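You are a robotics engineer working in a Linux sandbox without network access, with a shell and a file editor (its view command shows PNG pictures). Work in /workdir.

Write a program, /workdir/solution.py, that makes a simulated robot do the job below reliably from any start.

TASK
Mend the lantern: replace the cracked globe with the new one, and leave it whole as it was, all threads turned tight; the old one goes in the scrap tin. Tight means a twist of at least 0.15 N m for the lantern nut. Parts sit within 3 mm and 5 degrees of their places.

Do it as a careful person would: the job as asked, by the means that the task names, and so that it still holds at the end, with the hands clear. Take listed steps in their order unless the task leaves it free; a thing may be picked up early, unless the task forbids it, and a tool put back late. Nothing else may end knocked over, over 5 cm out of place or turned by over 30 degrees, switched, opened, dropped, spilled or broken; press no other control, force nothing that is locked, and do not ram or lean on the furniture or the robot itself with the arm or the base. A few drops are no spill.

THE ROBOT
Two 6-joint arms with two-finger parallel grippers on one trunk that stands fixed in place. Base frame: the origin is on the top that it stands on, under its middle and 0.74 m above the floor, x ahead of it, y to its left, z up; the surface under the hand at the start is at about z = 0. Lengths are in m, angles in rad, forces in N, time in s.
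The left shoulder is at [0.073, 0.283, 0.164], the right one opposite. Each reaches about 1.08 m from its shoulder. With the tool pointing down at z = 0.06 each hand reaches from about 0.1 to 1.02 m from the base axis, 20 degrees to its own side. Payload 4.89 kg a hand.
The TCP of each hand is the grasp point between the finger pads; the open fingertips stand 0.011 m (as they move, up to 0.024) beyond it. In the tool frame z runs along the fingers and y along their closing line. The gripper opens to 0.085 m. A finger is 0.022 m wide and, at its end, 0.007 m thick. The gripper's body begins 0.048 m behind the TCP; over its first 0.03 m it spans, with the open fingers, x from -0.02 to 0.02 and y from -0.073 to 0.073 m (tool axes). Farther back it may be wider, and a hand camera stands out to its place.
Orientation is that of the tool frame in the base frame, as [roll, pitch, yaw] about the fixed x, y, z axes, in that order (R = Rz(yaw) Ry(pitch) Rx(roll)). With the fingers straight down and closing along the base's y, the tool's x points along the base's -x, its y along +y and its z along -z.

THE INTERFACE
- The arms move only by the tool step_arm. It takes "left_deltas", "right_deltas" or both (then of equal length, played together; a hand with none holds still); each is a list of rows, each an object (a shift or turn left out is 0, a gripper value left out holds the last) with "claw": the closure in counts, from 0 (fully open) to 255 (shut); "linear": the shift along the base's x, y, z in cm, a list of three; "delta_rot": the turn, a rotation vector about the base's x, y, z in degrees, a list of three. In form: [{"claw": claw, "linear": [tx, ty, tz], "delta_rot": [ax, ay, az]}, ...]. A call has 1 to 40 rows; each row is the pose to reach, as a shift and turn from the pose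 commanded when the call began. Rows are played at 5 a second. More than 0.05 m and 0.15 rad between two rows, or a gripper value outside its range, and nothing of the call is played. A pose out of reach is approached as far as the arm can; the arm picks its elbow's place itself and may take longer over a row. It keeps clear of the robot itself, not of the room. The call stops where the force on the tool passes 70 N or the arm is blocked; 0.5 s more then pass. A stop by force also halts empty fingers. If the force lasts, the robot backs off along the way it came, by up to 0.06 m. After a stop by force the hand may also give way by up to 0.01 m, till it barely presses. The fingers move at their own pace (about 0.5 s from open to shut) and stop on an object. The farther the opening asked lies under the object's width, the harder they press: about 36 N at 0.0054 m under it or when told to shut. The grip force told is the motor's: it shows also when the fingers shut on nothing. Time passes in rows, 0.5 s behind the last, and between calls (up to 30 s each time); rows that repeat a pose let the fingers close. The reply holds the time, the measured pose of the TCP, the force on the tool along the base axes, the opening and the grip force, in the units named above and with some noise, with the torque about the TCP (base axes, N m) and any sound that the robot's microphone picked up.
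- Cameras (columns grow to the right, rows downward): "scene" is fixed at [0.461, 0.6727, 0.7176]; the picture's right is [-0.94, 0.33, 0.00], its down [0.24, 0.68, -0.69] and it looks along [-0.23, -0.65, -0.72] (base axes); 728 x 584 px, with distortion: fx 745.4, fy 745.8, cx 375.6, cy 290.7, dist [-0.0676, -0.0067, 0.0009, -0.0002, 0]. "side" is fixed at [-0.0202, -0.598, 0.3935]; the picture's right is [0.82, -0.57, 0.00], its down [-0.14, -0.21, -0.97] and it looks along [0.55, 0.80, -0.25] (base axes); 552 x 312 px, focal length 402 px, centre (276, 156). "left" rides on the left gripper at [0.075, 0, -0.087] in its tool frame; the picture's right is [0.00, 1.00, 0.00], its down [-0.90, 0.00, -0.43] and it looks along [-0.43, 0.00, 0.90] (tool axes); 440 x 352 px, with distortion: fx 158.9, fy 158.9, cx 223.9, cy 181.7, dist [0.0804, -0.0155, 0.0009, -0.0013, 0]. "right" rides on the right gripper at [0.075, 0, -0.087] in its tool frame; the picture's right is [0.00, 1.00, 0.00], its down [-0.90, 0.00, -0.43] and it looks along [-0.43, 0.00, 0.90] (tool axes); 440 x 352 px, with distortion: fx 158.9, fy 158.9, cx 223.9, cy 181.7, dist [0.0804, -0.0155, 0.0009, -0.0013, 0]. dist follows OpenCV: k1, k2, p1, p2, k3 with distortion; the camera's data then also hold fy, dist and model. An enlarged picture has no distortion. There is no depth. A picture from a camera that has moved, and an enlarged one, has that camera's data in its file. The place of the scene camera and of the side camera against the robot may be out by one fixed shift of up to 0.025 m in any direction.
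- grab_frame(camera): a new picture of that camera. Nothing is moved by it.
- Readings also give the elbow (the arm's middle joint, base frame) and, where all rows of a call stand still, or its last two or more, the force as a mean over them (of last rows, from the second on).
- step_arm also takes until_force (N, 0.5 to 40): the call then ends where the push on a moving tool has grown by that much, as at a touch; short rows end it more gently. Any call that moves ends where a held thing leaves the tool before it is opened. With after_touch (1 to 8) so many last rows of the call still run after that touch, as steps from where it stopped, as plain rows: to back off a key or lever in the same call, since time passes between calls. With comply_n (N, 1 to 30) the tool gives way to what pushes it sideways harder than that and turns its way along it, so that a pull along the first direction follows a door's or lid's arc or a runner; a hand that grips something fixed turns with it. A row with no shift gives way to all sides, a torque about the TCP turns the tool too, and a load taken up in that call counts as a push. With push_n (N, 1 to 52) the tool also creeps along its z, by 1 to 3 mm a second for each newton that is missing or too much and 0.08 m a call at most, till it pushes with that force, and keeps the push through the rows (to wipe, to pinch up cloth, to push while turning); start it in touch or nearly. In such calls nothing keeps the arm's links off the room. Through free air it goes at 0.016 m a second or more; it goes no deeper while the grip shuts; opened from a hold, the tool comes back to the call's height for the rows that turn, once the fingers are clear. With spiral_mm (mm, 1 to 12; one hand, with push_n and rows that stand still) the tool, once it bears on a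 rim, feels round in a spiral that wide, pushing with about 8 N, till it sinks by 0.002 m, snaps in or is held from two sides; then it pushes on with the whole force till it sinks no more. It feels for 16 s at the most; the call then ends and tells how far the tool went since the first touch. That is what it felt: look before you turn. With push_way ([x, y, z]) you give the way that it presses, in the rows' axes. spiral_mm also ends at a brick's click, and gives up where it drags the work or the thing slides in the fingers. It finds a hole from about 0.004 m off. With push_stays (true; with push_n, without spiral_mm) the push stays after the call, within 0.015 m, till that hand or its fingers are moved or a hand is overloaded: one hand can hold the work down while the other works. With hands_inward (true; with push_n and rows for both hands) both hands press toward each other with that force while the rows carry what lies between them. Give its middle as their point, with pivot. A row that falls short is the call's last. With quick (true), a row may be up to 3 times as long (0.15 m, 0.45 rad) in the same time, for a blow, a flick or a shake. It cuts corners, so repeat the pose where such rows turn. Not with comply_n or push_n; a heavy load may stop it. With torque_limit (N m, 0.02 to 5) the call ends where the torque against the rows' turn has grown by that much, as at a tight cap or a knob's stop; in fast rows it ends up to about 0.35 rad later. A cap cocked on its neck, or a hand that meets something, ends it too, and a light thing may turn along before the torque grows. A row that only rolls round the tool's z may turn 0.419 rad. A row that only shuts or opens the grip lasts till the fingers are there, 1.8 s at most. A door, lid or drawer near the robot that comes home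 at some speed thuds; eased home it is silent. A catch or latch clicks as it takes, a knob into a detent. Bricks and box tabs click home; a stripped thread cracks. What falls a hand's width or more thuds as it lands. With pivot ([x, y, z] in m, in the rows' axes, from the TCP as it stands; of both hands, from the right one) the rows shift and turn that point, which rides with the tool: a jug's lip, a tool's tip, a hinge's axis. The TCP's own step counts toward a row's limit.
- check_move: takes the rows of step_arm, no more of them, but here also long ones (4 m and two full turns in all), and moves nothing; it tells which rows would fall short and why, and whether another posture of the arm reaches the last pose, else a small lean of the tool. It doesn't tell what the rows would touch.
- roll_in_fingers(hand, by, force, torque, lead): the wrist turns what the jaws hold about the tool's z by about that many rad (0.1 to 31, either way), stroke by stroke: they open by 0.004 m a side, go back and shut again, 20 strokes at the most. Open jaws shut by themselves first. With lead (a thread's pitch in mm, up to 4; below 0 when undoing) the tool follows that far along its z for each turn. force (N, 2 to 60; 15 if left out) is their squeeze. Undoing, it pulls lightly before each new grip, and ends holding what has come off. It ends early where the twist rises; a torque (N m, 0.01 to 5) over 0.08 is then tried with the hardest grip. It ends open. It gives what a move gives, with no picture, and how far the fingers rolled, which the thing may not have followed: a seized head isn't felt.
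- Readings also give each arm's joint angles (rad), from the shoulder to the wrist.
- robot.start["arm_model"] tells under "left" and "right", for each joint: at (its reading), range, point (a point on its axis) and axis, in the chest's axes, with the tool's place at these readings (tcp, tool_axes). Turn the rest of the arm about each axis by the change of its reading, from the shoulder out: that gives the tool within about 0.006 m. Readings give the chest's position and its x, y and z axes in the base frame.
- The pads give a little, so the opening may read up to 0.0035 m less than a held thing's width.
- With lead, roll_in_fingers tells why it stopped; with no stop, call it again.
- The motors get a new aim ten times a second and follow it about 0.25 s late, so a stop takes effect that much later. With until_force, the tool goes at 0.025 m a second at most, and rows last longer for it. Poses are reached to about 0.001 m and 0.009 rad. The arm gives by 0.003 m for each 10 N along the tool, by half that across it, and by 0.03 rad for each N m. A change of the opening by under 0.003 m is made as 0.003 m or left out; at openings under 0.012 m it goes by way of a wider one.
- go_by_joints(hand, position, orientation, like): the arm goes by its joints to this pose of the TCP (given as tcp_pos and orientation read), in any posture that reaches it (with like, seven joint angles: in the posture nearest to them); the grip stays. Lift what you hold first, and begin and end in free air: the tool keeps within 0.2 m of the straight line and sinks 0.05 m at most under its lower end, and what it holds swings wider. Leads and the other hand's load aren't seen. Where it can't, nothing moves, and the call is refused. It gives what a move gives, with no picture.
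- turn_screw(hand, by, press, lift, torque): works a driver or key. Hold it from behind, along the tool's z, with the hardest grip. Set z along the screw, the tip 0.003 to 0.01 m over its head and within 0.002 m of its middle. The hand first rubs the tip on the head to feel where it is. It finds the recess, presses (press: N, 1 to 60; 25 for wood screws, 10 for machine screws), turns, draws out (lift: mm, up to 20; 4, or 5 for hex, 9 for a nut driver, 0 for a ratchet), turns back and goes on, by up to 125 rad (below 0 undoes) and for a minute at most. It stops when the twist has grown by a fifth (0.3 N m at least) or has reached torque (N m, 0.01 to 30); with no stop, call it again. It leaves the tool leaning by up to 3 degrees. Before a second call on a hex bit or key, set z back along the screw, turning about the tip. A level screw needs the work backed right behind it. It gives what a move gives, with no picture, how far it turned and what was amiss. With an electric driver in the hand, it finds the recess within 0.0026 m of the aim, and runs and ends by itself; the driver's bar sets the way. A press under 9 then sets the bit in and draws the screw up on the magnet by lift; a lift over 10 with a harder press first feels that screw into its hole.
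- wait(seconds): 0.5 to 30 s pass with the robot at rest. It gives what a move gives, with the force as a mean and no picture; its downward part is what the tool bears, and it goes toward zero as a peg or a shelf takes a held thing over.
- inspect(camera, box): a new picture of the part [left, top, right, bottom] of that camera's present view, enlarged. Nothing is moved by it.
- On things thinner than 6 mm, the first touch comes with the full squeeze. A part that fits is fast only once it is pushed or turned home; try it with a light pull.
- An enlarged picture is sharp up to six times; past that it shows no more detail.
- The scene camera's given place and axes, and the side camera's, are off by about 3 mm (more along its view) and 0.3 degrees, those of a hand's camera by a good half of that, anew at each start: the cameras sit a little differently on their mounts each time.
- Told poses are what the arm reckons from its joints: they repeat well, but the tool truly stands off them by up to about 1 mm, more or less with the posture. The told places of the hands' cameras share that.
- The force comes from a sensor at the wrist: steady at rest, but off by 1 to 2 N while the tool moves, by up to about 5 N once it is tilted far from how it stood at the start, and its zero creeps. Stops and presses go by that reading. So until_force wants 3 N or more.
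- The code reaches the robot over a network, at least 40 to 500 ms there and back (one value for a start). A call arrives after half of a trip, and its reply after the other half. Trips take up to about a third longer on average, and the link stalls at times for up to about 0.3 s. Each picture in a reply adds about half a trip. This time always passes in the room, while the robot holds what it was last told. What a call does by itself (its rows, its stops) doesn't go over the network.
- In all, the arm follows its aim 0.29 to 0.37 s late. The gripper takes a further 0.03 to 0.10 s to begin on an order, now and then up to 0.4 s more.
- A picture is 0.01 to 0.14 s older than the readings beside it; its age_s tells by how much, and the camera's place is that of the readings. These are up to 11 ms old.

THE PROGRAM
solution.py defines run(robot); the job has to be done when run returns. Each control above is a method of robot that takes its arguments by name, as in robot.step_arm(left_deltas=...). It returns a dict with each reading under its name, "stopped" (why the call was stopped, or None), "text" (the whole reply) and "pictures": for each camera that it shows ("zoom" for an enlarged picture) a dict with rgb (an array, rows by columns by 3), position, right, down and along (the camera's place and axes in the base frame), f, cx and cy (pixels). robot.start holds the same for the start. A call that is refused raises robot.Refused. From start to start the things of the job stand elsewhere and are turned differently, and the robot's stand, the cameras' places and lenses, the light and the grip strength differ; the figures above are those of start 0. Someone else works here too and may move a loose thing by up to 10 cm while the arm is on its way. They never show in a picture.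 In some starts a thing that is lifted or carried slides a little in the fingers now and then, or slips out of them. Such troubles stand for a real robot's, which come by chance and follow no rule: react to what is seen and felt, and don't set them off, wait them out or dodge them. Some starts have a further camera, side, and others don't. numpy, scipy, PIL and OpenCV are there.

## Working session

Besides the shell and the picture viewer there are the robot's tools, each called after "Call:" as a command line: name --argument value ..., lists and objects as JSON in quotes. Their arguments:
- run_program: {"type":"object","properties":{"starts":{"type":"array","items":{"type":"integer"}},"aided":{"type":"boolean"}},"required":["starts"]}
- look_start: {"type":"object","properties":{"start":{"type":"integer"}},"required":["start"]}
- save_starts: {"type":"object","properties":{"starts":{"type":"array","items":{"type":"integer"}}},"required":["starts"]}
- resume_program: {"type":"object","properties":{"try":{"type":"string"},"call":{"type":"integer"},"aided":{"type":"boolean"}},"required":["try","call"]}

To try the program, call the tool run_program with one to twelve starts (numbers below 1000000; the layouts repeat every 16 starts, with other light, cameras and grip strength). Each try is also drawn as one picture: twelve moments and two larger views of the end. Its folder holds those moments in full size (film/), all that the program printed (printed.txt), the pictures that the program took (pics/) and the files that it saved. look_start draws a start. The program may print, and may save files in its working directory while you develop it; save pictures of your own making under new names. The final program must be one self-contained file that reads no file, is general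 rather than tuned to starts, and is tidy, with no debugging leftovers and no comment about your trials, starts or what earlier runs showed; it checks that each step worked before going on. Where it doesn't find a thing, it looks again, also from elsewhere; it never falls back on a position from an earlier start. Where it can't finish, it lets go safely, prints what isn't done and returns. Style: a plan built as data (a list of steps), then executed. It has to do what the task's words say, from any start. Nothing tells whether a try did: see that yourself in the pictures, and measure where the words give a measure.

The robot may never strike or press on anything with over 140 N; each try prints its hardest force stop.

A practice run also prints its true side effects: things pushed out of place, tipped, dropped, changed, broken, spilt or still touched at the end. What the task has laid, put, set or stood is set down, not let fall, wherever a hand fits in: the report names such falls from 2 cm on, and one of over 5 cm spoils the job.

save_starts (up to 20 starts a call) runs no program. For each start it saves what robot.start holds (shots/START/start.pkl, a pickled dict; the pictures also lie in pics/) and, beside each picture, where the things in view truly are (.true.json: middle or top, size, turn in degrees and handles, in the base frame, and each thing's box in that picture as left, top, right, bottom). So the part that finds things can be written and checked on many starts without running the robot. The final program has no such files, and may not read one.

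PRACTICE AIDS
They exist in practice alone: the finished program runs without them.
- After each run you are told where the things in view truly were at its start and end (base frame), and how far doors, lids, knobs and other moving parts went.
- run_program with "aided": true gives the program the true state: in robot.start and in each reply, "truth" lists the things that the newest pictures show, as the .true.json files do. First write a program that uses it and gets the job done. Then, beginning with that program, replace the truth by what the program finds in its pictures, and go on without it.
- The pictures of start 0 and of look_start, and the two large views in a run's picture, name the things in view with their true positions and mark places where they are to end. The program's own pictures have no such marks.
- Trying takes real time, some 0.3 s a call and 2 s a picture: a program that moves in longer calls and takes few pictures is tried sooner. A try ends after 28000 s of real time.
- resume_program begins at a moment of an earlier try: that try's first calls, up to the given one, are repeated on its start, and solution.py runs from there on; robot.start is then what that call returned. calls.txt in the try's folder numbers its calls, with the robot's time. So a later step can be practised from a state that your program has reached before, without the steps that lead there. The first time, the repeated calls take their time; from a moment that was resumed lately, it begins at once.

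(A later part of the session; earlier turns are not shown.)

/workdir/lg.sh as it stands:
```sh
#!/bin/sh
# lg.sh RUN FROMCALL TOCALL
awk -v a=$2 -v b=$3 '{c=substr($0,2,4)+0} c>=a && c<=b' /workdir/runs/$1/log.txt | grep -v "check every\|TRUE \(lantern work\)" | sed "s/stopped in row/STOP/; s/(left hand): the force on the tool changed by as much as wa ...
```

Call:
run_program --starts '[0,6]' --aided true

```text
start 0: the program ran to its end; ended at 12326 s after 3458 calls; force stops 0; side effects: none; picture: runs/027_start0/film.png
truly, at the start (base frame, m): lantern tank middle [0.344, 0.1, 0.086], turned -87.0 degrees; globe middle [0.353, 0.223, 0.057], turned -146.0 degrees; lantern hood middle [0.344, 0.1, 0.17], turned -87.0 degrees; lantern nut middle [0.341, 0.148, 0.155], turned -87.0 degrees; lantern nut middle [0.346, 0.052, 0.155], turned -87.0 degrees; cracked globe middle [0.344, 0.1, 0.097], turned -87.0 degrees; scrap tin top [0.331, -0.097, 0.016], turned -89.0 degrees; lantern leaflet middle [0.586, 0.045, 0.133], turned -94.0 degrees; left sixth garden window middle [0.83, -0.118, 0.229], turned to 0.0 degrees (shut 0.0, open 70.0); right fifth garden window middle [0.83, 0.468, 0.229], turned to 0.0 degrees (shut 0.0, open 70.0); scrap tin middle [0.331, -0.097, 0.025], turned -89.0 degrees; lantern work board middle [0.307, 0.112, 0.006], turned -89.0 degrees
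truly, at the end (base frame, m): lantern tank middle [0.345, 0.1, 0.086], turned -86.0 degrees; globe middle [0.354, 0.223, 0.057], turned -146.0 degrees; lantern hood middle [0.006, 0.147, 0.024], turned -94.0 degrees; lantern nut middle [0.385, 0.352, 0.02], turned -37.0 degrees; lantern nut middle [0.224, 0.012, 0.02], turned -60.0 degrees; cracked globe middle [0.345, 0.1, 0.097], turned -86.0 degrees; scrap tin top [0.331, -0.097, 0.016], turned -89.0 degrees; lantern leaflet middle [0.586, 0.045, 0.133], turned -94.0 degrees; left sixth garden window middle [0.83, -0.118, 0.229], turned to 0.0 degrees (shut 0.0, open 70.0); right sixth garden window middle [0.83, -0.632, 0.229], turned to 0.0 degrees (shut 0.0, open 70.0); lantern work board middle [0.307, 0.112, 0.006], turned -89.0 degrees
truly, parts that move: left sixth garden window turns from 0 (shut) to 70 (open) degrees: 0 at the start, 0 to 0 on the way, 0 at the end; right fifth garden window turns from 0 (shut) to 70 (open) degrees: 0 at the start, 0 to 0 on the way, 0 at the end; right sixth garden window turns from 0 (shut) to 70 (open) degrees: 0 at the start, 0 to 0 on the way, 0 at the end
[67] Trying to unscrew the first nut: stopped in row 5 (left hand): the held thing left the tool.
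[106] Trying to unscrew the first nut: stopped in row 5 (left hand): the held thing left the tool.
TOPPLE hood 72
[235] Trying to put the hood aside: (test) the thing left the tool.
[364] Trying to put the hood aside: the fingers didn't take the hood.
[674] Trying to put the hood aside: the hood isn't in sight.
[983] Trying to put the hood aside: the hood isn't in sight.
[1292] Trying to put the hood aside: the hood isn't in sight.
[1601] Trying to put the hood aside: the hood isn't in sight.
[1910] Trying to put the hood aside: the hood isn't in sight.
[2219] Trying to put the hood aside: the hood isn't in sight.
[2528] Trying to put the hood aside: the hood isn't in sight.
[2837] Trying to put the hood aside: the hood isn't in sight.
[3146] Trying to put the hood aside: the hood isn't in sight.
[3455] Trying to put the hood aside: the hood isn't in sight.
[3458] Not done: put the hood aside; put the cracked globe in the tin; seat the new globe; put the hood back; set the first nut on its rod; screw the first nut down; set the second nut on its rod; screw the second nut down; tighten the first nut; tighten the second nut; see that the cracked globe is still in the tin; take the hand away.
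sim time 12326.3 calls 3458 pictures 1667 cpu 7123

start 6: the program ran to its end; ended at 1441 s after 621 calls; force stops 0; side effects: none; picture: runs/027_start6/film.png
truly, at the start (base frame, m): lantern tank middle [0.268, 0.025, 0.086], turned -82.0 degrees; globe middle [0.385, 0.15, 0.057], turned 85.0 degrees; lantern hood middle [0.268, 0.025, 0.17], turned -82.0 degrees; lantern nut middle [0.261, 0.073, 0.155], turned -82.0 degrees; lantern nut middle [0.275, -0.022, 0.155], turned -82.0 degrees; cracked globe middle [0.268, 0.025, 0.097], turned -82.0 degrees; scrap tin top [0.336, -0.153, 0.016], turned -90.0 degrees; left sixth garden window middle [0.83, -0.119, 0.229], turned to 0.0 degrees (shut 0.0, open 70.0); lantern leaflet middle [0.594, 0.028, 0.133], turned -83.0 degrees; right fifth garden window middle [0.83, 0.468, 0.229], turned to 0.0 degrees (shut 0.0, open 70.0); lantern work board middle [0.315, 0.057, 0.006], turned -90.0 degrees
truly, at the end (base frame, m): lantern tank middle [0.269, 0.026, 0.086], turned -82.0 degrees; globe middle [0.269, 0.026, 0.097], turned -171.0 degrees; lantern hood middle [0.27, 0.026, 0.169], turned -82.0 degrees; lantern nut middle [0.262, 0.074, 0.155], turned 11.0 degrees; lantern nut middle [0.276, -0.021, 0.155], turned -23.0 degrees; cracked globe middle [0.337, -0.159, 0.061], turned -19.0 degrees; scrap tin top [0.336, -0.154, 0.016], turned -90.0 degrees; left sixth garden window middle [0.83, -0.119, 0.229], turned to 0.0 degrees (shut 0.0, open 70.0); lantern leaflet middle [0.619, 0.036, 0.133], turned -89.0 degrees; scrap tin middle [0.336, -0.154, 0.025], turned -90.0 degrees; right sixth garden window middle [0.83, -0.632, 0.229], turned to 0.0 degrees (shut 0.0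, open 70.0)
truly, parts that move: left sixth garden window turns from 0 (shut) to 70 (open) degrees: 0 at the start, 0 to 0 on the way, 0 at the end; right fifth garden window turns from 0 (shut) to 70 (open) degrees: 0 at the start, 0 to 0 on the way, 0 at the end; right sixth garden window turns from 0 (shut) to 70 (open) degrees: 0 at the start, 0 to 0 on the way, 0 at the end
TOPPLE hood 68
[157] Trying to put the hood aside: (test) the thing left the tool.
[179] Trying to put the hood aside: the fingers met something on their way to the hood.
TOPPLE cracked globe 50
[221] Trying to put the cracked globe in the tin: (test) the thing left the tool.
[270] Trying to put the cracked globe in the tin: the cracked globe met something on its way down.
TOPPLE new globe 49
[343] Trying to seat the new globe: (test) the thing left the tool.
[588] The first nut took a twist of 0.25 N m.
[611] The second nut took a twist of 0.24 N m.
[621] The lantern is mended.
sim time 1440.8 calls 621 pictures 187 cpu 165
```

```bash
cd /workdir && ./lg.sh 027_start0 225 375 | grep -v "picture\|how_it" | cut -c1-170 | awk 'NR<=60'; ./lg.sh 027_start0 345 370 | cut -c1-170
```

```text
[ 225 543.7] parking_pose hood -> ([0.224 0.1522 0.0637] y-0.0 t0.2) 
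[ 226 545.8] arm 6 [0.2242, 0.1526, 0.2549] yaw 0.2 F [0.8, 0.0, -2.2] Mz 0.0 w 0.0376 g 35.2 
[ 226 545.8] TRUE lantern hood [0.225, 0.152, 0.229] yaw -90.0 tilt 0 [0.203, 0.256]
[ 227 545.8] TRUE lantern hood [0.225, 0.152, 0.23] yaw -90.0 tilt 0 [0.203, 0.256]
[ 227 545.8] spot first nut . -> True ([0.2237 0.0128 0.028 ] y-44.2 t0.0) [0.83, 0.82, 0.8]
[ 227 545.8] spot new globe . -> False ([0.3521 0.2238 0.102 ] y-0.0 t0.0) [0.16, 0.15, 0.15]
[ 227 545.8] spot new globe . 0.1100 180 -> False ([0.3521 0.2238 0.102 ] y-0.0 t0.0) [0.3, 0.3, 0.3]
[ 228 547.6] arm 3 [0.2242, 0.1527, 0.2998] yaw 0.2 F [0.2, 0.0, -2.1] Mz -0.02 w 0.0376 g 35.4 
[ 228 547.6] TRUE lantern hood [0.225, 0.152, 0.274] yaw -90.0 tilt 1 [0.248, 0.301]
[ 229 550.8] arm 12 [0.225, 0.1521, 0.3003] yaw 0.7 tilt 72 F [-0.2, -2.6, -2.7] Mz -0.36 w 0.0376 g 34.9 
[ 229 550.8] TRUE lantern hood [0.201, 0.152, 0.292] yaw -90.0 tilt 72 [0.252, 0.331]
[ 230 556.7] arm 40 uf [0.2244, 0.1521, 0.1771] yaw 0.7 tilt 72 F [-0.3, -2.3, -4.0] Mz -0.37 w 0.0376 g 35.2 STOP 24 (left hand): the force on the tool changed by as muc
[ 230 556.7] TRUE lantern tank [0.345, 0.1, 0.086] yaw -86.0 tilt 0 [0.012, 0.159]
[ 230 556.7] TRUE lantern hood [0.2, 0.152, 0.168] yaw -90.0 tilt 71 [0.128, 0.208]
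[ 230 556.7] TRUE cracked globe [0.345, 0.1, 0.097] yaw -86.0 tilt 0 [0.052, 0.142]
[ 230 556.7] TOPPLE hood 72.39644594837605
[ 231 558.0] arm 2 [0.2243, 0.1523, 0.178] yaw 1.0 tilt 72 F [-0.3, -3.0, 0.4] Mz -0.45 w 0.0572 g 0.0 ['heard: thud']
[ 231 558.0] TRUE lantern hood [0.006, 0.147, 0.024] yaw -94.0 tilt 109 [-0.024, 0.072]
[ 233 567.6] arm 26 uf [0.2246, 0.1525, 0.3] yaw 0.1 tilt 73 F [0.1, -2.6, -1.8] Mz -0.4 w 0.0572 g 0.0 
[ 234 570.8] arm 12 [0.2248, 0.1522, 0.3004] yaw -0.2 F [0.2, 0.4, -1.6] Mz -0.02 w 0.0572 g 0.1 
[ 235 572.1] arm 2 [0.2248, 0.1522, 0.3004] yaw -0.3 F [0.1, 0.2, -1.3] Mz -0.03 w 0.03 g 0.1 
[ 235 572.1] PRINT Trying to put the hood aside: (test) the thing left the tool.
[ 236 573.1] arm 1 [0.2248, 0.1522, 0.3004] yaw -0.3 F [0.1, 0.3, -1.7] Mz -0.03 w 0.03 g 0.1 
[ 237 574.3] RARM 2 [0.4999, -0.45, 0.3797] yaw 0.0 F [0.0, 0.0, 0.2] Mz 0.0 w 0.0852 g 0.2 
[ 238 575.6] arm 2 [0.2248, 0.1522, 0.3004] yaw -0.3 F [0.5, 0.4, -1.4] Mz -0.03 w 0.042 g 0.0 
[ 239 577.4] arm 5 [0.2941, 0.1219, 0.3198] yaw -24.1 F [-0.2, 0.0, -0.7] Mz -0.01 w 0.042 g 0.0 
[ 241 579.8] arm 7 [0.2279, -0.0245, 0.3202] yaw -24.1 F [0.7, 0.3, -0.9] Mz 0.0 w 0.042 g 0.0 
[ 243 583.1] arm 12 [0.3587, 0.2679, 0.3198] yaw -24.1 F [0.2, 0.0, -0.6] Mz 0.0 w 0.042 g 0.1 
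[ 244 583.1] examine hood [0.2242 0.1521 0.042 ] -> None 
[ 245 597.7] arm 8 [0.2245, 0.1523, 0.3801] yaw -0.3 F [1.2, -0.4, -0.9] Mz -0.01 w 0.042 g 0.1 
[ 246 597.7] suspects hood . -> [[0.324, 0.14, 0.081], [0.33, 0.105, 0.086], [0.365, 0.137, 0.084], [0.298, 0.114, 0.161], [0.291, 0.101, 0.083], [0.407, 0.092, 0.153], [
[ 247 607.0] arm 11 [0.357, 0.0728, 0.3193] yaw -65.0 F [0.2, 0.0, -0.8] Mz 0.01 w 0.042 g 0.1 
[ 249 609.3] arm 7 [0.212, 0.0049, 0.3202] yaw -64.9 F [0.5, 0.2, -0.7] Mz 0.0 w 0.042 g 0.1 
[ 251 612.6] arm 12 [0.5018, 0.1403, 0.3197] yaw -65.0 F [0.0, -0.3, -1.0] Mz 0.01 w 0.042 g 0.0 
[ 252 612.6] examine hood [0.3243 0.1401 0.0812] -> None 
[ 253 627.6] arm 7 [0.3984, 0.0739, 0.3198] yaw -24.8 F [0.2, -0.6, -1.0] Mz 0.01 w 0.042 g 0.1 
[ 255 629.9] arm 7 [0.3311, -0.0713, 0.3192] yaw -24.8 F [0.6, 0.1, -1.1] Mz 0.0 w 0.042 g 0.1 
[ 257 633.2] arm 12 [0.4657, 0.22, 0.32] yaw -24.8 F [-0.2, -0.6, -0.7] Mz -0.01 w 0.042 g 0.0 
[ 258 633.2] examine hood [0.3296 0.1053 0.086 ] -> None 
[ 259 650.0] arm 15 [0.3289, 0.0718, 0.3203] yaw -119.8 F [0.7, 0.5, -0.5] Mz -0.01 w 0.042 g 0.0 
[ 261 652.3] arm 7 [0.1897, 0.1519, 0.3197] yaw -119.6 F [0.1, 0.0, -0.6] Mz 0.0 w 0.042 g 0.0 
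[ 263 655.6] arm 12 [0.4681, -0.0076, 0.3195] yaw -119.7 F [0.1, 0.4, -0.2] Mz -0.02 w 0.042 g 0.0 
[ 264 655.6] examine hood [0.3653 0.1371 0.0841] -> None 
[ 265 671.6] arm 16 [0.3704, 0.0906, 0.3196] yaw -17.9 F [0.6, -0.4, -0.6] Mz 0.01 w 0.042 g 0.0 
[ 267 673.9] arm 7 [0.3206, -0.0613, 0.3196] yaw -18.0 F [0.5, 0.0, -1.1] Mz 0.0 w 0.042 g 0.1 
[ 269 677.2] arm 12 [0.4198, 0.2431, 0.3194] yaw -18.0 F [-0.3, -0.2, -0.6] Mz 0.0 w 0.042 g 0.1 
[ 270 677.2] examine hood [0.2982 0.1137 0.1611] -> None 
[ 271 691.8] arm 7 [0.3675, 0.0984, 0.3195] yaw -2.4 F [0.5, 0.1, -0.1] Mz 0.01 w 0.042 g 0.2 
[ 273 694.1] arm 7 [0.3601, -0.0615, 0.3199] yaw -2.4 F [0.7, 0.3, -0.4] Mz 0.01 w 0.042 g 0.0 
[ 275 697.4] arm 12 [0.3745, 0.2584, 0.3202] yaw -2.4 F [0.6, 0.0, -0.6] Mz -0.02 w 0.042 g 0.0 
[ 276 697.4] examine hood [0.2915 0.1013 0.0831] -> None 
[ 277 711.6] arm 8 [0.4821, 0.0836, 0.3192] yaw -6.6 F [0.5, 1.0, -0.6] Mz 0.0 w 0.042 g 0.1 
[ 279 714.0] arm 7 [0.4641, -0.0755, 0.3202] yaw -6.6 F [0.2, 0.9, -1.3] Mz 0.02 w 0.042 g 0.0 
[ 281 717.3] arm 12 [0.5001, 0.2428, 0.3197] yaw -6.6 F [0.2, -1.0, -0.3] Mz 0.0 w 0.042 g 0.1 
[ 282 717.3] examine hood [0.407 0.0918 0.1531] -> None 
[ 283 732.5] arm 8 [0.3658, 0.1069, 0.3199] yaw 19.5 F [0.1, 0.1, -0.9] Mz 0.0 w 0.042 g 0.1 
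[ 285 734.8] arm 7 [0.4193, -0.0443, 0.3199] yaw 19.5 F [0.3, 0.8, -1.1] Mz 0.01 w 0.042 g 0.0 
[ 287 738.1] arm 12 [0.3127, 0.257, 0.3198] yaw 19.5 F [-0.1, -0.7, -0.8] Mz 0.0 w 0.042 g 0.2 
[ 288 738.1] examine hood [0.2943 0.0816 0.0656] -> None 
[ 289 754.9] arm 21 [0.292, -0.0007, 0.3198] yaw -117.7 F [0.1, 0.6, -0.7] Mz 0.0 w 0.042 g 0.0 
[ 345 956.4] arm 13 [0.361, 0.2801, 0.3796] yaw 0.0 F [0.4, -0.6, -0.7] Mz 0.02 w 0.042 g 0.0 
[ 346 956.4] picture 131 [100, 39, 348, 238]
[ 346 956.4] suspects hood . -> [[0.354, 0.171, 0.178], [0.389, 0.1, 0.076], [0.414, 0.076, 0.024], [0.335, 0.174, 0.036], [0.393, 0.138, 0.079], [0.44, 0.132, 0.162], [0
[ 347 966.4] arm 15 [0.3441, 0.0974, 0.3198] yaw -97.8 F [0.7, 0.2, -0.8] Mz 0.0 w 0.042 g 0.0 
[ 348 966.4] picture 132 [137, 35, 310, 173]
[ 349 968.7] arm 7 [0.1856, 0.119, 0.3198] yaw -97.8 F [0.7, 0.2, -0.4] Mz 0.0 w 0.042 g 0.1 
[ 350 968.7] picture 133 [268, 31, 440, 170]
[ 351 972.1] arm 12 [0.5028, 0.075, 0.3193] yaw -97.8 F [0.4, 0.7, -0.5] Mz 0.02 w 0.042 g 0.2 
[ 352 972.1] picture 134 [6, 31, 179, 169]
[ 352 972.1] how_it_lies [0.3535 0.1713 0.1777] -> None [(0.17, 102, False), (0.17, 102, False), (0.15, 101, False), (0.13, 107, False)] cpu 266
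[ 352 972.1] examine hood [0.3535 0.1713 0.1777] -> None 
[ 353 988.0] arm 16 [0.4644, 0.1024, 0.3197] yaw 1.5 F [0.8, 0.2, -0.6] Mz -0.02 w 0.042 g 0.2 
[ 354 988.0] picture 135 [163, 56, 283, 152]
[ 355 990.4] arm 7 [0.4686, -0.0573, 0.3198] yaw 1.5 F [0.9, 0.7, -0.7] Mz 0.0 w 0.042 g 0.2 
[ 356 990.4] picture 136 [252, 55, 371, 150]
[ 357 993.7] arm 12 [0.4597, 0.2629, 0.3199] yaw 1.5 F [0.3, -0.2, -0.2] Mz 0.0 w 0.042 g 0.0 
[ 358 993.7] picture 137 [75, 55, 194, 150]
[ 358 993.7] how_it_lies [0.3886 0.1001 0.0759] -> ([0.401 0.1037 0.0875] y-88.3 t97.1) [(0.31, 97, True), (0.31, 97, True), (0.31, 97, True), (0.31, 97, False)] cpu 278
[ 358 993.7] examine hood [0.3886 0.1001 0.0759] -> True 
[ 358 993.7] locate hood -> None 
[ 359 993.7] roomiest hood [..] -> ([0.4009 0.1035 0.1015] y1.3 t1.0) 
[ 360 1007.3] arm 2 [0.4598, 0.2627, 0.3198] yaw 1.5 F [0.4, -0.2, 0.0] Mz -0.02 w 0.056 g 0.0 
[ 361 1009.7] arm 8 [0.4015, 0.103, 0.2549] yaw 1.6 F [0.3, 0.8, -0.4] Mz 0.0 w 0.056 g 0.1 
[ 362 1015.5] arm 25 uf [0.4016, 0.1033, 0.1364] yaw 1.6 F [0.9, 0.3, -0.5] Mz 0.03 w 0.056 g 0.2 
[ 363 1018.0] arm 9 uf [0.4018, 0.1031, 0.1011] yaw 1.6 F [0.6, 0.2, -0.7] Mz 0.0 w 0.056 g 0.1 
[ 364 1019.4] arm 2 [0.4018, 0.1031, 0.1011] yaw 1.1 F [0.5, 0.0, -0.5] Mz 0.0 w 0.03 g 0.1 
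[ 364 1019.4] PRINT Trying to put the hood aside: the fingers didn't take the hood.
[ 365 1020.4] arm 1 [0.4017, 0.1031, 0.1011] yaw 1.1 F [0.7, 0.2, -0.6] Mz -0.02 w 0.03 g 0.1 
[ 366 1021.5] RARM 2 [0.4999, -0.45, 0.3797] yaw 0.0 F [0.0, 0.1, 0.3] Mz 0.0 w 0.0852 g 0.1 
[ 367 1022.9] arm 2 [0.4018, 0.1031, 0.1011] yaw 1.1 F [0.6, 0.2, -0.4] Mz -0.02 w 0.042 g 0.1 
[ 368 1026.1] arm 12 [0.4013, 0.1036, 0.2552] yaw 1.1 F [-0.4, 0.0, -0.8] Mz -0.03 w 0.042 g 0.0 
[ 369 1027.9] arm 5 [0.4766, 0.1102, 0.32] yaw 4.5 F [1.0, 0.0, -0.8] Mz -0.03 w 0.042 g 0.1 
[ 370 1027.9] picture 138 [161, 54, 285, 153]
```

```bash
cd /workdir && ./lg.sh 027_start6 165 345 | grep -v "picture\|how_it\| arm \|RARM" | cut -c1-170 | head -80; grep -n "leaflet" runs/027_start6/log.txt | head -3; ./lg.sh 027_start6 174 182
```

```text
[ 166 419.5] examine hood [0.3331 0.2358 0.042 ] -> None 
[ 168 435.6] suspects hood . -> [[0.278, 0.233, 0.05], [0.238, 0.114, 0.174], [0.224, 0.052, 0.083], [0.306, 0.072, 0.084], [0.238, 0.053, 0.061], [0.277, 0.261, 0.012], 
[ 174 453.2] examine hood [0.2782 0.2329 0.0502] -> True 
[ 174 453.2] locate hood -> None 
[ 175 453.2] roomiest hood [..] -> ([0.2772 0.2343 0.0716] y-80.0 t1.0) 
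[ 178 476.3] TRUE lantern hood [0.329, 0.25, 0.038] yaw -52.0 tilt 0 [0.012, 0.064]
[ 179 478.6] PRINT Trying to put the hood aside: the fingers met something on their way to the hood.
[ 182 481.9] TRUE lantern hood [0.33, 0.25, 0.038] yaw -52.0 tilt 0 [0.012, 0.064]
[ 189 492.4] examine hood [0.2769 0.2335 0.0501] -> None 
[ 191 508.6] suspects hood . -> [[0.331, 0.25, 0.041], [0.217, 0.109, 0.165], [0.214, 0.053, 0.082], [0.335, 0.255, 0.011], [0.249, 0.085, 0.087], [0.308, 0.059, 0.078], 
[ 197 526.6] examine hood [0.331 0.25 0.0412] -> True 
[ 197 526.6] locate hood -> None 
[ 198 526.6] roomiest hood [..] -> ([0.3292 0.2506 0.0628] y38.1 t0.0) 
[ 198 526.6] regain hood -> None 
[ 198 526.6] recover [..] -> None 
[ 198 526.6] STEP put the cracked globe in the tin cpu 86
[ 202 546.0] spot cracked globe . -> True ([0.2691 0.0258 0.142 ] y-81.2 t0.0) [0.76, 0.76, 0.35]
[ 205 550.1] spot cracked globe . 0.0060 -> True ([0.2692 0.0264 0.142 ] y-81.2 t0.0) [0.84, 0.83, 0.31]
[ 205 550.1] measure cracked globe -> None ([0.2692 0.0264 0.142 ] y-81.2 t0.0)
[ 208 552.9] close_on cracked globe -> None ([0.0006 0.0004 0.0066] y0.1 t0.2)
[ 209 555.8] TRUE cracked globe [0.27, 0.025, 0.115] yaw -81.0 tilt 1 [0.07, 0.16]
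[ 210 558.1] TRUE cracked globe [0.27, 0.025, 0.216] yaw -81.0 tilt 1 [0.171, 0.262]
[ 211 558.1] parking_pose cracked globe -> ([ 0.3922 -0.0047 0.0954] y-30.0 t0.2) 
[ 212 560.7] TRUE cracked globe [0.394, -0.006, 0.217] yaw -30.0 tilt 0 [0.172, 0.262]
[ 213 560.7] spot scrap tin . -> True ([ 0.3359 -0.1552 0.037 ] y0.6 t0.0) [0.62, 0.55, 0.51]
[ 213 560.7] spot new globe . -> True ([0.3838 0.1486 0.102 ] y0.0 t0.0) [0.94, 0.47, 0.46]
[ 214 562.9] TRUE cracked globe [0.394, -0.005, 0.262] yaw 0.0 tilt 0 [0.217, 0.307]
[ 215 565.4] TRUE cracked globe [0.367, -0.015, 0.275] yaw -9.0 tilt 50 [0.219, 0.33]
[ 216 573.9] TRUE cracked globe [0.367, -0.015, 0.09] yaw -9.0 tilt 50 [0.034, 0.145]
[ 216 573.9] TOPPLE cracked globe 49.88563139125763
[ 217 575.2] TRUE cracked globe [0.411, -0.054, 0.038] yaw 93.0 tilt 90 [0.005, 0.071]
[ 217 575.2] TRUE scrap tin [0.336, -0.154, 0.025] yaw -90.0 tilt 0 [0.012, 0.037]
[ 221 591.0] PRINT Trying to put the cracked globe in the tin: (test) the thing left the tool.
[ 230 601.3] examine cracked globe [ 0.3924 -0.005 0.057 ] -> None 
[ 232 607.0] suspects cracked globe . -> [[0.27, 0.02, 0.088], [0.409, -0.054, 0.047], [0.407, -0.123, 0.046], [0.295, -0.128, 0.046], [0.311, -0.218, 0.03], [0.318, -0.1
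[ 238 636.4] examine cracked globe [0.2698 0.0205 0.0879] -> None 
[ 244 647.9] examine cracked globe [ 0.4089 -0.054 0.0472] -> True 
[ 244 647.9] locate cracked globe -> None 
[ 245 647.9] roomiest cracked globe [..] -> ([ 0.4105 -0.0488 0.0469] y4.8 t30.0) 
[ 250 666.9] TRUE scrap tin [0.336, -0.154, 0.024] yaw -90.0 tilt 0 [0.012, 0.037]
[ 251 669.8] TRUE cracked globe [0.411, -0.054, 0.055] yaw 93.0 tilt 90 [0.022, 0.089]
[ 252 673.3] TRUE cracked globe [0.412, -0.055, 0.245] yaw 93.0 tilt 90 [0.212, 0.279]
[ 252 673.3] gather cracked globe -> None 
[ 252 673.3] regain cracked globe -> None 
[ 252 673.3] check_grip -> None ([ 0.0446 0. -0.014 ] y87.6 t93.1)
[ 253 676.4] TRUE cracked globe [0.4, 0.2, 0.409] yaw 24.0 tilt 94 [0.374, 0.444]
[ 254 678.5] TRUE cracked globe [0.387, 0.029, 0.399] yaw 33.0 tilt 56 [0.347, 0.451]
[ 254 678.5] check_grip -> None ([ 0.0446 0. -0.014 ] y87.6 t93.1)
[ 260 692.3] TRUE cracked globe [0.386, 0.029, 0.399] yaw 33.0 tilt 56 [0.347, 0.451]
[ 263 700.0] TRUE cracked globe [0.386, 0.03, 0.399] yaw 33.0 tilt 56 [0.347, 0.451]
[ 264 702.6] TRUE cracked globe [0.414, -0.031, 0.443] yaw 33.0 tilt 56 [0.391, 0.495]
[ 265 705.1] TRUE cracked globe [0.401, -0.2, 0.382] yaw 39.0 tilt 0 [0.337, 0.427]
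[ 265 705.1] hand_over -> None 
[ 266 705.1] parking_pose cracked globe -> ([ 0.393 -0.0044 0.0951] y-30.0 t0.1) 
[ 267 707.9] TRUE cracked globe [0.393, -0.004, 0.217] yaw -16.0 tilt 1 [0.171, 0.262]
[ 268 707.9] spot scrap tin . -> True ([ 0.3367 -0.1524 0.037 ] y0.5 t0.0) [0.81, 0.65, 0.6]
[ 268 707.9] spot new globe . -> True ([0.3848 0.1482 0.102 ] y0.0 t0.0) [0.87, 0.46, 0.45]
[ 269 707.9] check_grip -> None ([ 0.0007 -0.0002 0.0069] y37.9 t0.1)
[ 270 715.8] TRUE cracked globe [0.393, -0.004, 0.057] yaw -15.0 tilt 0 [0.012, 0.102]
[ 270 715.8] PRINT Trying to put the cracked globe in the tin: the cracked globe met something on its way down.
[ 273 721.1] TRUE cracked globe [0.393, -0.005, 0.211] yaw -15.0 tilt 0 [0.166, 0.256]
[ 274 721.1] TRUE cracked globe [0.393, -0.004, 0.211] yaw -15.0 tilt 0 [0.166, 0.256]
[ 274 721.1] parking_pose cracked globe -> ([0.3924 0.0359 0.0951] y-30.0 t0.1) 
[ 275 722.6] TRUE cracked globe [0.393, 0.036, 0.211] yaw -15.0 tilt 0 [0.166, 0.256]
[ 276 722.6] spot scrap tin . -> True ([ 0.3368 -0.152 0.037 ] y0.3 t0.0) [0.73, 0.73, 0.72]
[ 276 722.6] spot second nut . -> False ([0.2738 0.1744 0.028 ] y37.2 t0.0) [0.22, 0.2, 0.19]
[ 276 722.6] spot second nut . 0.1100 180 -> False ([0.2738 0.1744 0.028 ] y37.2 t0.0) [0.21]
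[ 276 722.6] spot new globe . -> True ([0.385 0.1484 0.102 ] y0.0 t0.0) [0.91, 0.5, 0.48]
[ 277 722.6] check_grip -> None ([ 0.0004 -0. 0.0011] y37.9 t0.3)
[ 278 730.2] TRUE cracked globe [0.393, 0.035, 0.062] yaw -15.0 tilt 0 [0.017, 0.107]
[ 279 730.2] check_grip -> None ([ 0.0004 -0.0001 0.0011] y37.9 t0.3)
[ 281 733.5] TRUE cracked globe [0.393, 0.035, 0.057] yaw -15.0 tilt 0 [0.012, 0.102]
[ 282 733.5] check_grip -> None ([ 0.0004 -0. 0.0011] y37.9 t0.3)
[ 284 738.2] set_down ([0.3929 0.0354 0.102 ] y7.9 t0.0) -29.9999 -> None 
[ 285 738.2] spot cracked globe . -> True ([0.393 0.0348 0.102 ] y7.6 t0.0) [0.88, 0.88, 0.29]
[ 285 738.2] stands_at cracked globe [0.3932 0.0351 0.102 ] 0.0100 -> True 
[ 287 746.7] recover [..] -> None 
[ 288 746.7] roomiest cracked globe [..] -> ([0.393 0.0348 0.095 ] y-45.0 t0.0) 
[ 292 754.1] spot cracked globe . -> True ([0.3923 0.0361 0.102 ] y7.6 t0.0) [0.71, 0.28, 0.27]
[ 295 758.1] spot cracked globe . 0.0060 -> True ([0.392 0.0363 0.102 ] y7.6 t0.0) [0.83, 0.31, 0.28]
[ 174 453.2] picture 58 [86, 59, 197, 147]
[ 174 453.2] how_it_lies [0.2782 0.2329 0.0502] -> ([0.2769 0.2335 0.0501] y91.1 t9.4) [(0.62, 9, True), (0.61, 9, True), (0.61, 9, True), (0.61, 9, True)] cpu 51
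[ 174 453.2] examine hood [0.2782 0.2329 0.0502] -> True 
[ 174 453.2] locate hood -> None 
[ 175 453.2] roomiest hood [..] -> ([0.2772 0.2343 0.0716] y-80.0 t1.0) 
[ 176 467.1] arm 2 [0.4352, 0.1494, 0.3199] yaw -92.9 F [0.0, 0.2, 0.5] Mz 0.01 w 0.0563 g 0.1 
[ 177 469.4] arm 8 [0.2779, 0.2334, 0.2548] yaw -79.8 F [0.6, -0.1, 0.4] Mz 0.0 w 0.0563 g 0.1 
[ 178 476.3] arm 31 uf [0.2778, 0.2337, 0.1059] yaw -79.8 F [0.4, 0.3, 0.7] Mz 0.01 w 0.0563 g 0.1 
[ 178 476.3] TRUE lantern hood [0.329, 0.25, 0.038] yaw -52.0 tilt 0 [0.012, 0.064]
[ 179 478.6] arm 8 uf [0.2776, 0.234, 0.0766] yaw -79.8 F [0.4, 0.4, 0.5] Mz 0.0 w 0.0563 g 0.1 STOP 8 
[ 179 478.6] PRINT Trying to put the hood aside: the fingers met something on their way to the hood.
[ 180 479.5] arm 1 [0.2777, 0.2339, 0.0767] yaw -79.8 F [0.3, 0.2, 0.5] Mz 0.0 w 0.0563 g 0.1 
[ 181 480.6] RARM 2 [0.4997, -0.4496, 0.3794] yaw -0.0 F [0.5, -0.9, -0.7] Mz -0.01 w 0.0851 g 0.1 
[ 182 481.9] arm 2 [0.2777, 0.2339, 0.0766] yaw -79.8 F [0.1, 0.5, 0.6] Mz 0.0 w 0.0683 g 0.1 
[ 182 481.9] TRUE lantern hood [0.33, 0.25, 0.038] yaw -52.0 tilt 0 [0.012, 0.064]
```

```bash
cd /workdir && grep -h "how_it_lies" -A1 runs/02[1-7]*/log.txt | grep -B1 "examine hood.*True" | grep how_it | sed 's/.*-> //' | cut -c1-120; echo; grep -h "STOP\|stopped in row" runs/027_start6/log.txt | awk '{print}' | cut -c1-170 | awk '$0 !~ /torque/' | head -40
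```

```text
([0.3429 0.0994 0.173 ] y93.4 t0.1) q 0.44 cpu 29
([0.3532 0.2347 0.1731] y57.8 t0.3) q 0.47 cpu 29
([0.3717 0.4054 0.041 ] y90.8 t0.2) q 0.58 cpu 53
([0.5013 0.343  0.0318] y-75.6 t94.1) q 0.37 cpu 109
([0.2865 0.1205 0.1728] y73.7 t0.4) q 0.44 cpu 40
([0.3041 0.2486 0.0411] y120.7 t0.1) q 0.58 cpu 38
([0.2979 0.0454 0.1716] y77.3 t0.2) q 0.47 cpu 42
([0.3456 0.1499 0.0409] y98.4 t0.4) q 0.64 cpu 64
([0.147  0.1673 0.0364] y99.0 t12.4) [(0.59, 12, True), (0.59, 12, True), (0.59, 12, True), (0.32, 11, False)] cpu 50
([0.231  0.4051 0.0335] y-44.5 t108.9) [(0.52, 109, True), (0.52, 109, True), (0.28, 111, False), (0.26, 111, False)] cp
([0.2314 0.4049 0.0338] y-46.5 t109.0) [(0.49, 109, True), (0.49, 109, True), (0.49, 109, True), (0.36, 109, True)] cpu 
([0.2317 0.405  0.0334] y-49.6 t108.9) [(0.5, 109, True), (0.5, 109, True), (0.35, 113, True), (0.3, 108, False)] cpu 91
([0.2314 0.405  0.0334] y-49.7 t109.0) [(0.52, 109, True), (0.33, 113, True), (0.3, 110, True), (0.3, 108, True)] cpu 10
([0.2316 0.4049 0.0335] y-49.7 t109.0) [(0.52, 109, True), (0.34, 113, True), (0.32, 111, True), (0.3, 108, False)] cpu 
([0.2315 0.4048 0.0335] y-49.6 t108.9) [(0.51, 109, True), (0.33, 113, True), (0.29, 113, False), (0.27, 113, False)] cp
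([0.2316 0.405  0.0333] y-49.7 t109.0) [(0.53, 109, True), (0.34, 114, True), (0.31, 112, True), (0.28, 108, False)] cpu
([0.2317 0.4048 0.0338] y-49.7 t108.9) [(0.53, 109, True), (0.33, 114, True), (0.3, 109, False), (0.29, 114, False)] cpu
([0.2316 0.4048 0.0339] y-49.6 t108.9) [(0.49, 109, True), (0.49, 109, True), (0.33, 113, True), (0.31, 113, True)] cpu 
([0.2322 0.4057 0.035 ] y-52.9 t112.4) [(0.34, 112, True), (0.33, 108, True), (0.32, 113, True), (0.3, 109, False)] cpu 
([0.2316 0.4048 0.0334] y-49.6 t108.9) [(0.5, 109, True), (0.33, 113, True), (0.28, 114, False), (0.25, 111, False)] cpu
([0.2901 0.3629 0.0417] y100.0 t0.2) [(0.65, 0, True), (0.64, 0, True), (0.64, 0, True), (0.64, 0, True)] cpu 52
([0.2902 0.2326 0.0483] y102.7 t14.6) [(0.59, 15, True), (0.59, 15, True), (0.59, 15, True), (0.59, 15, True)] cpu 56
([0.401  0.1037 0.0875] y-88.3 t97.1) [(0.31, 97, True), (0.31, 97, True), (0.31, 97, True), (0.31, 97, False)] cpu 278
([0.2769 0.2335 0.0501] y91.1 t9.4) [(0.62, 9, True), (0.61, 9, True), (0.61, 9, True), (0.61, 9, True)] cpu 51
([0.3292 0.2507 0.0413] y128.1 t0.1) [(0.58, 0, True), (0.58, 0, True), (0.58, 0, True), (0.58, 0, True)] cpu 86

[  75  188.6]    arm 10 {'until_force': 4.0} [0.394, 0.2743, 0.0415] yaw -29.9  F [0.1, -0.2, -0.1] Mz 0.01 w 0.0283 g 17.3 stopped in row 7 (left hand): the force on the
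[ 129  347.3]    arm 10 {'until_force': 4.0} [0.2738, 0.1741, 0.0422] yaw 29.8  F [0.0, 0.5, 0.8] Mz 0.02 w 0.0269 g 16.9 stopped in row 6 (left hand): the force on the t
[ 152  388.4]    arm 40 {'until_force': 4.0} [0.3335, 0.235, 0.0945] yaw -0.0 tilt 67 F [0.3, -0.1, 1.2] Mz -0.2 w 0.0374 g 22.4 stopped in row 39 (left hand): the force 
[ 179  478.6]    arm 8 {'until_force': 4.0} [0.2776, 0.234, 0.0766] yaw -79.8  F [0.4, 0.4, 0.5] Mz 0.0 w 0.0563 g 0.1 stopped in row 8 (left hand): the force on the tool
[ 270  715.8]    RARM 32 {'until_force': 4.0} [0.3929, -0.0044, 0.101] yaw -29.8  F [1.2, -1.2, -0.3] Mz 0.0 w 0.0522 g 18.9 stopped in row 32 (right hand): the force on 
[ 281  733.5]    RARM 10 {'until_force': 4.0} [0.3926, 0.0351, 0.1009] yaw -30.3  F [0.0, -1.6, 0.5] Mz 0.0 w 0.0522 g 18.8 stopped in row 6 (right hand): the force on th
[ 308  785.4]    arm 10 {'until_force': 4.0} [0.3368, -0.1589, 0.1022] yaw -44.9  F [0.3, 0.1, 0.4] Mz 0.0 w 0.0539 g 17.0 stopped in row 5 (left hand): the force on the 
[ 390  981.6]    RARM 10 {'until_force': 4.0} [0.3528, 0.1383, 0.1006] yaw -90.0 tilt 3 F [0.5, -0.8, -1.5] Mz -0.01 w 0.0522 g 15.9 stopped in row 7 (right hand): the fo
[ 416 1027.0]    arm 17 {'until_force': 4.0} [0.2686, 0.0249, 0.1432] yaw -81.5  F [0.8, 0.1, -0.9] Mz 0.02 w 0.0539 g 17.7 stopped in row 8 (left hand): the force on the
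[ 444 1072.0]    arm 21 {'until_force': 4.0} [0.2689, 0.0247, 0.1958] yaw 9.1  F [-0.1, 0.1, 1.0] Mz 0.02 w 0.0374 g 22.8 stopped in row 18 (left hand): the force on the 
[ 473 1112.0]    arm 15 {'until_force': 4.0} [0.2761, -0.0222, 0.1849] yaw -81.3  F [0.2, 0.0, 0.9] Mz 0.02 w 0.0269 g 17.1 stopped in row 11 (left hand): the force on th
[ 532 1256.0]    arm 15 {'until_force': 4.0} [0.2618, 0.0726, 0.1846] yaw -82.0  F [0.4, 0.0, 1.0] Mz -0.04 w 0.0276 g 16.2 stopped in row 10 (left hand): the force on th
```

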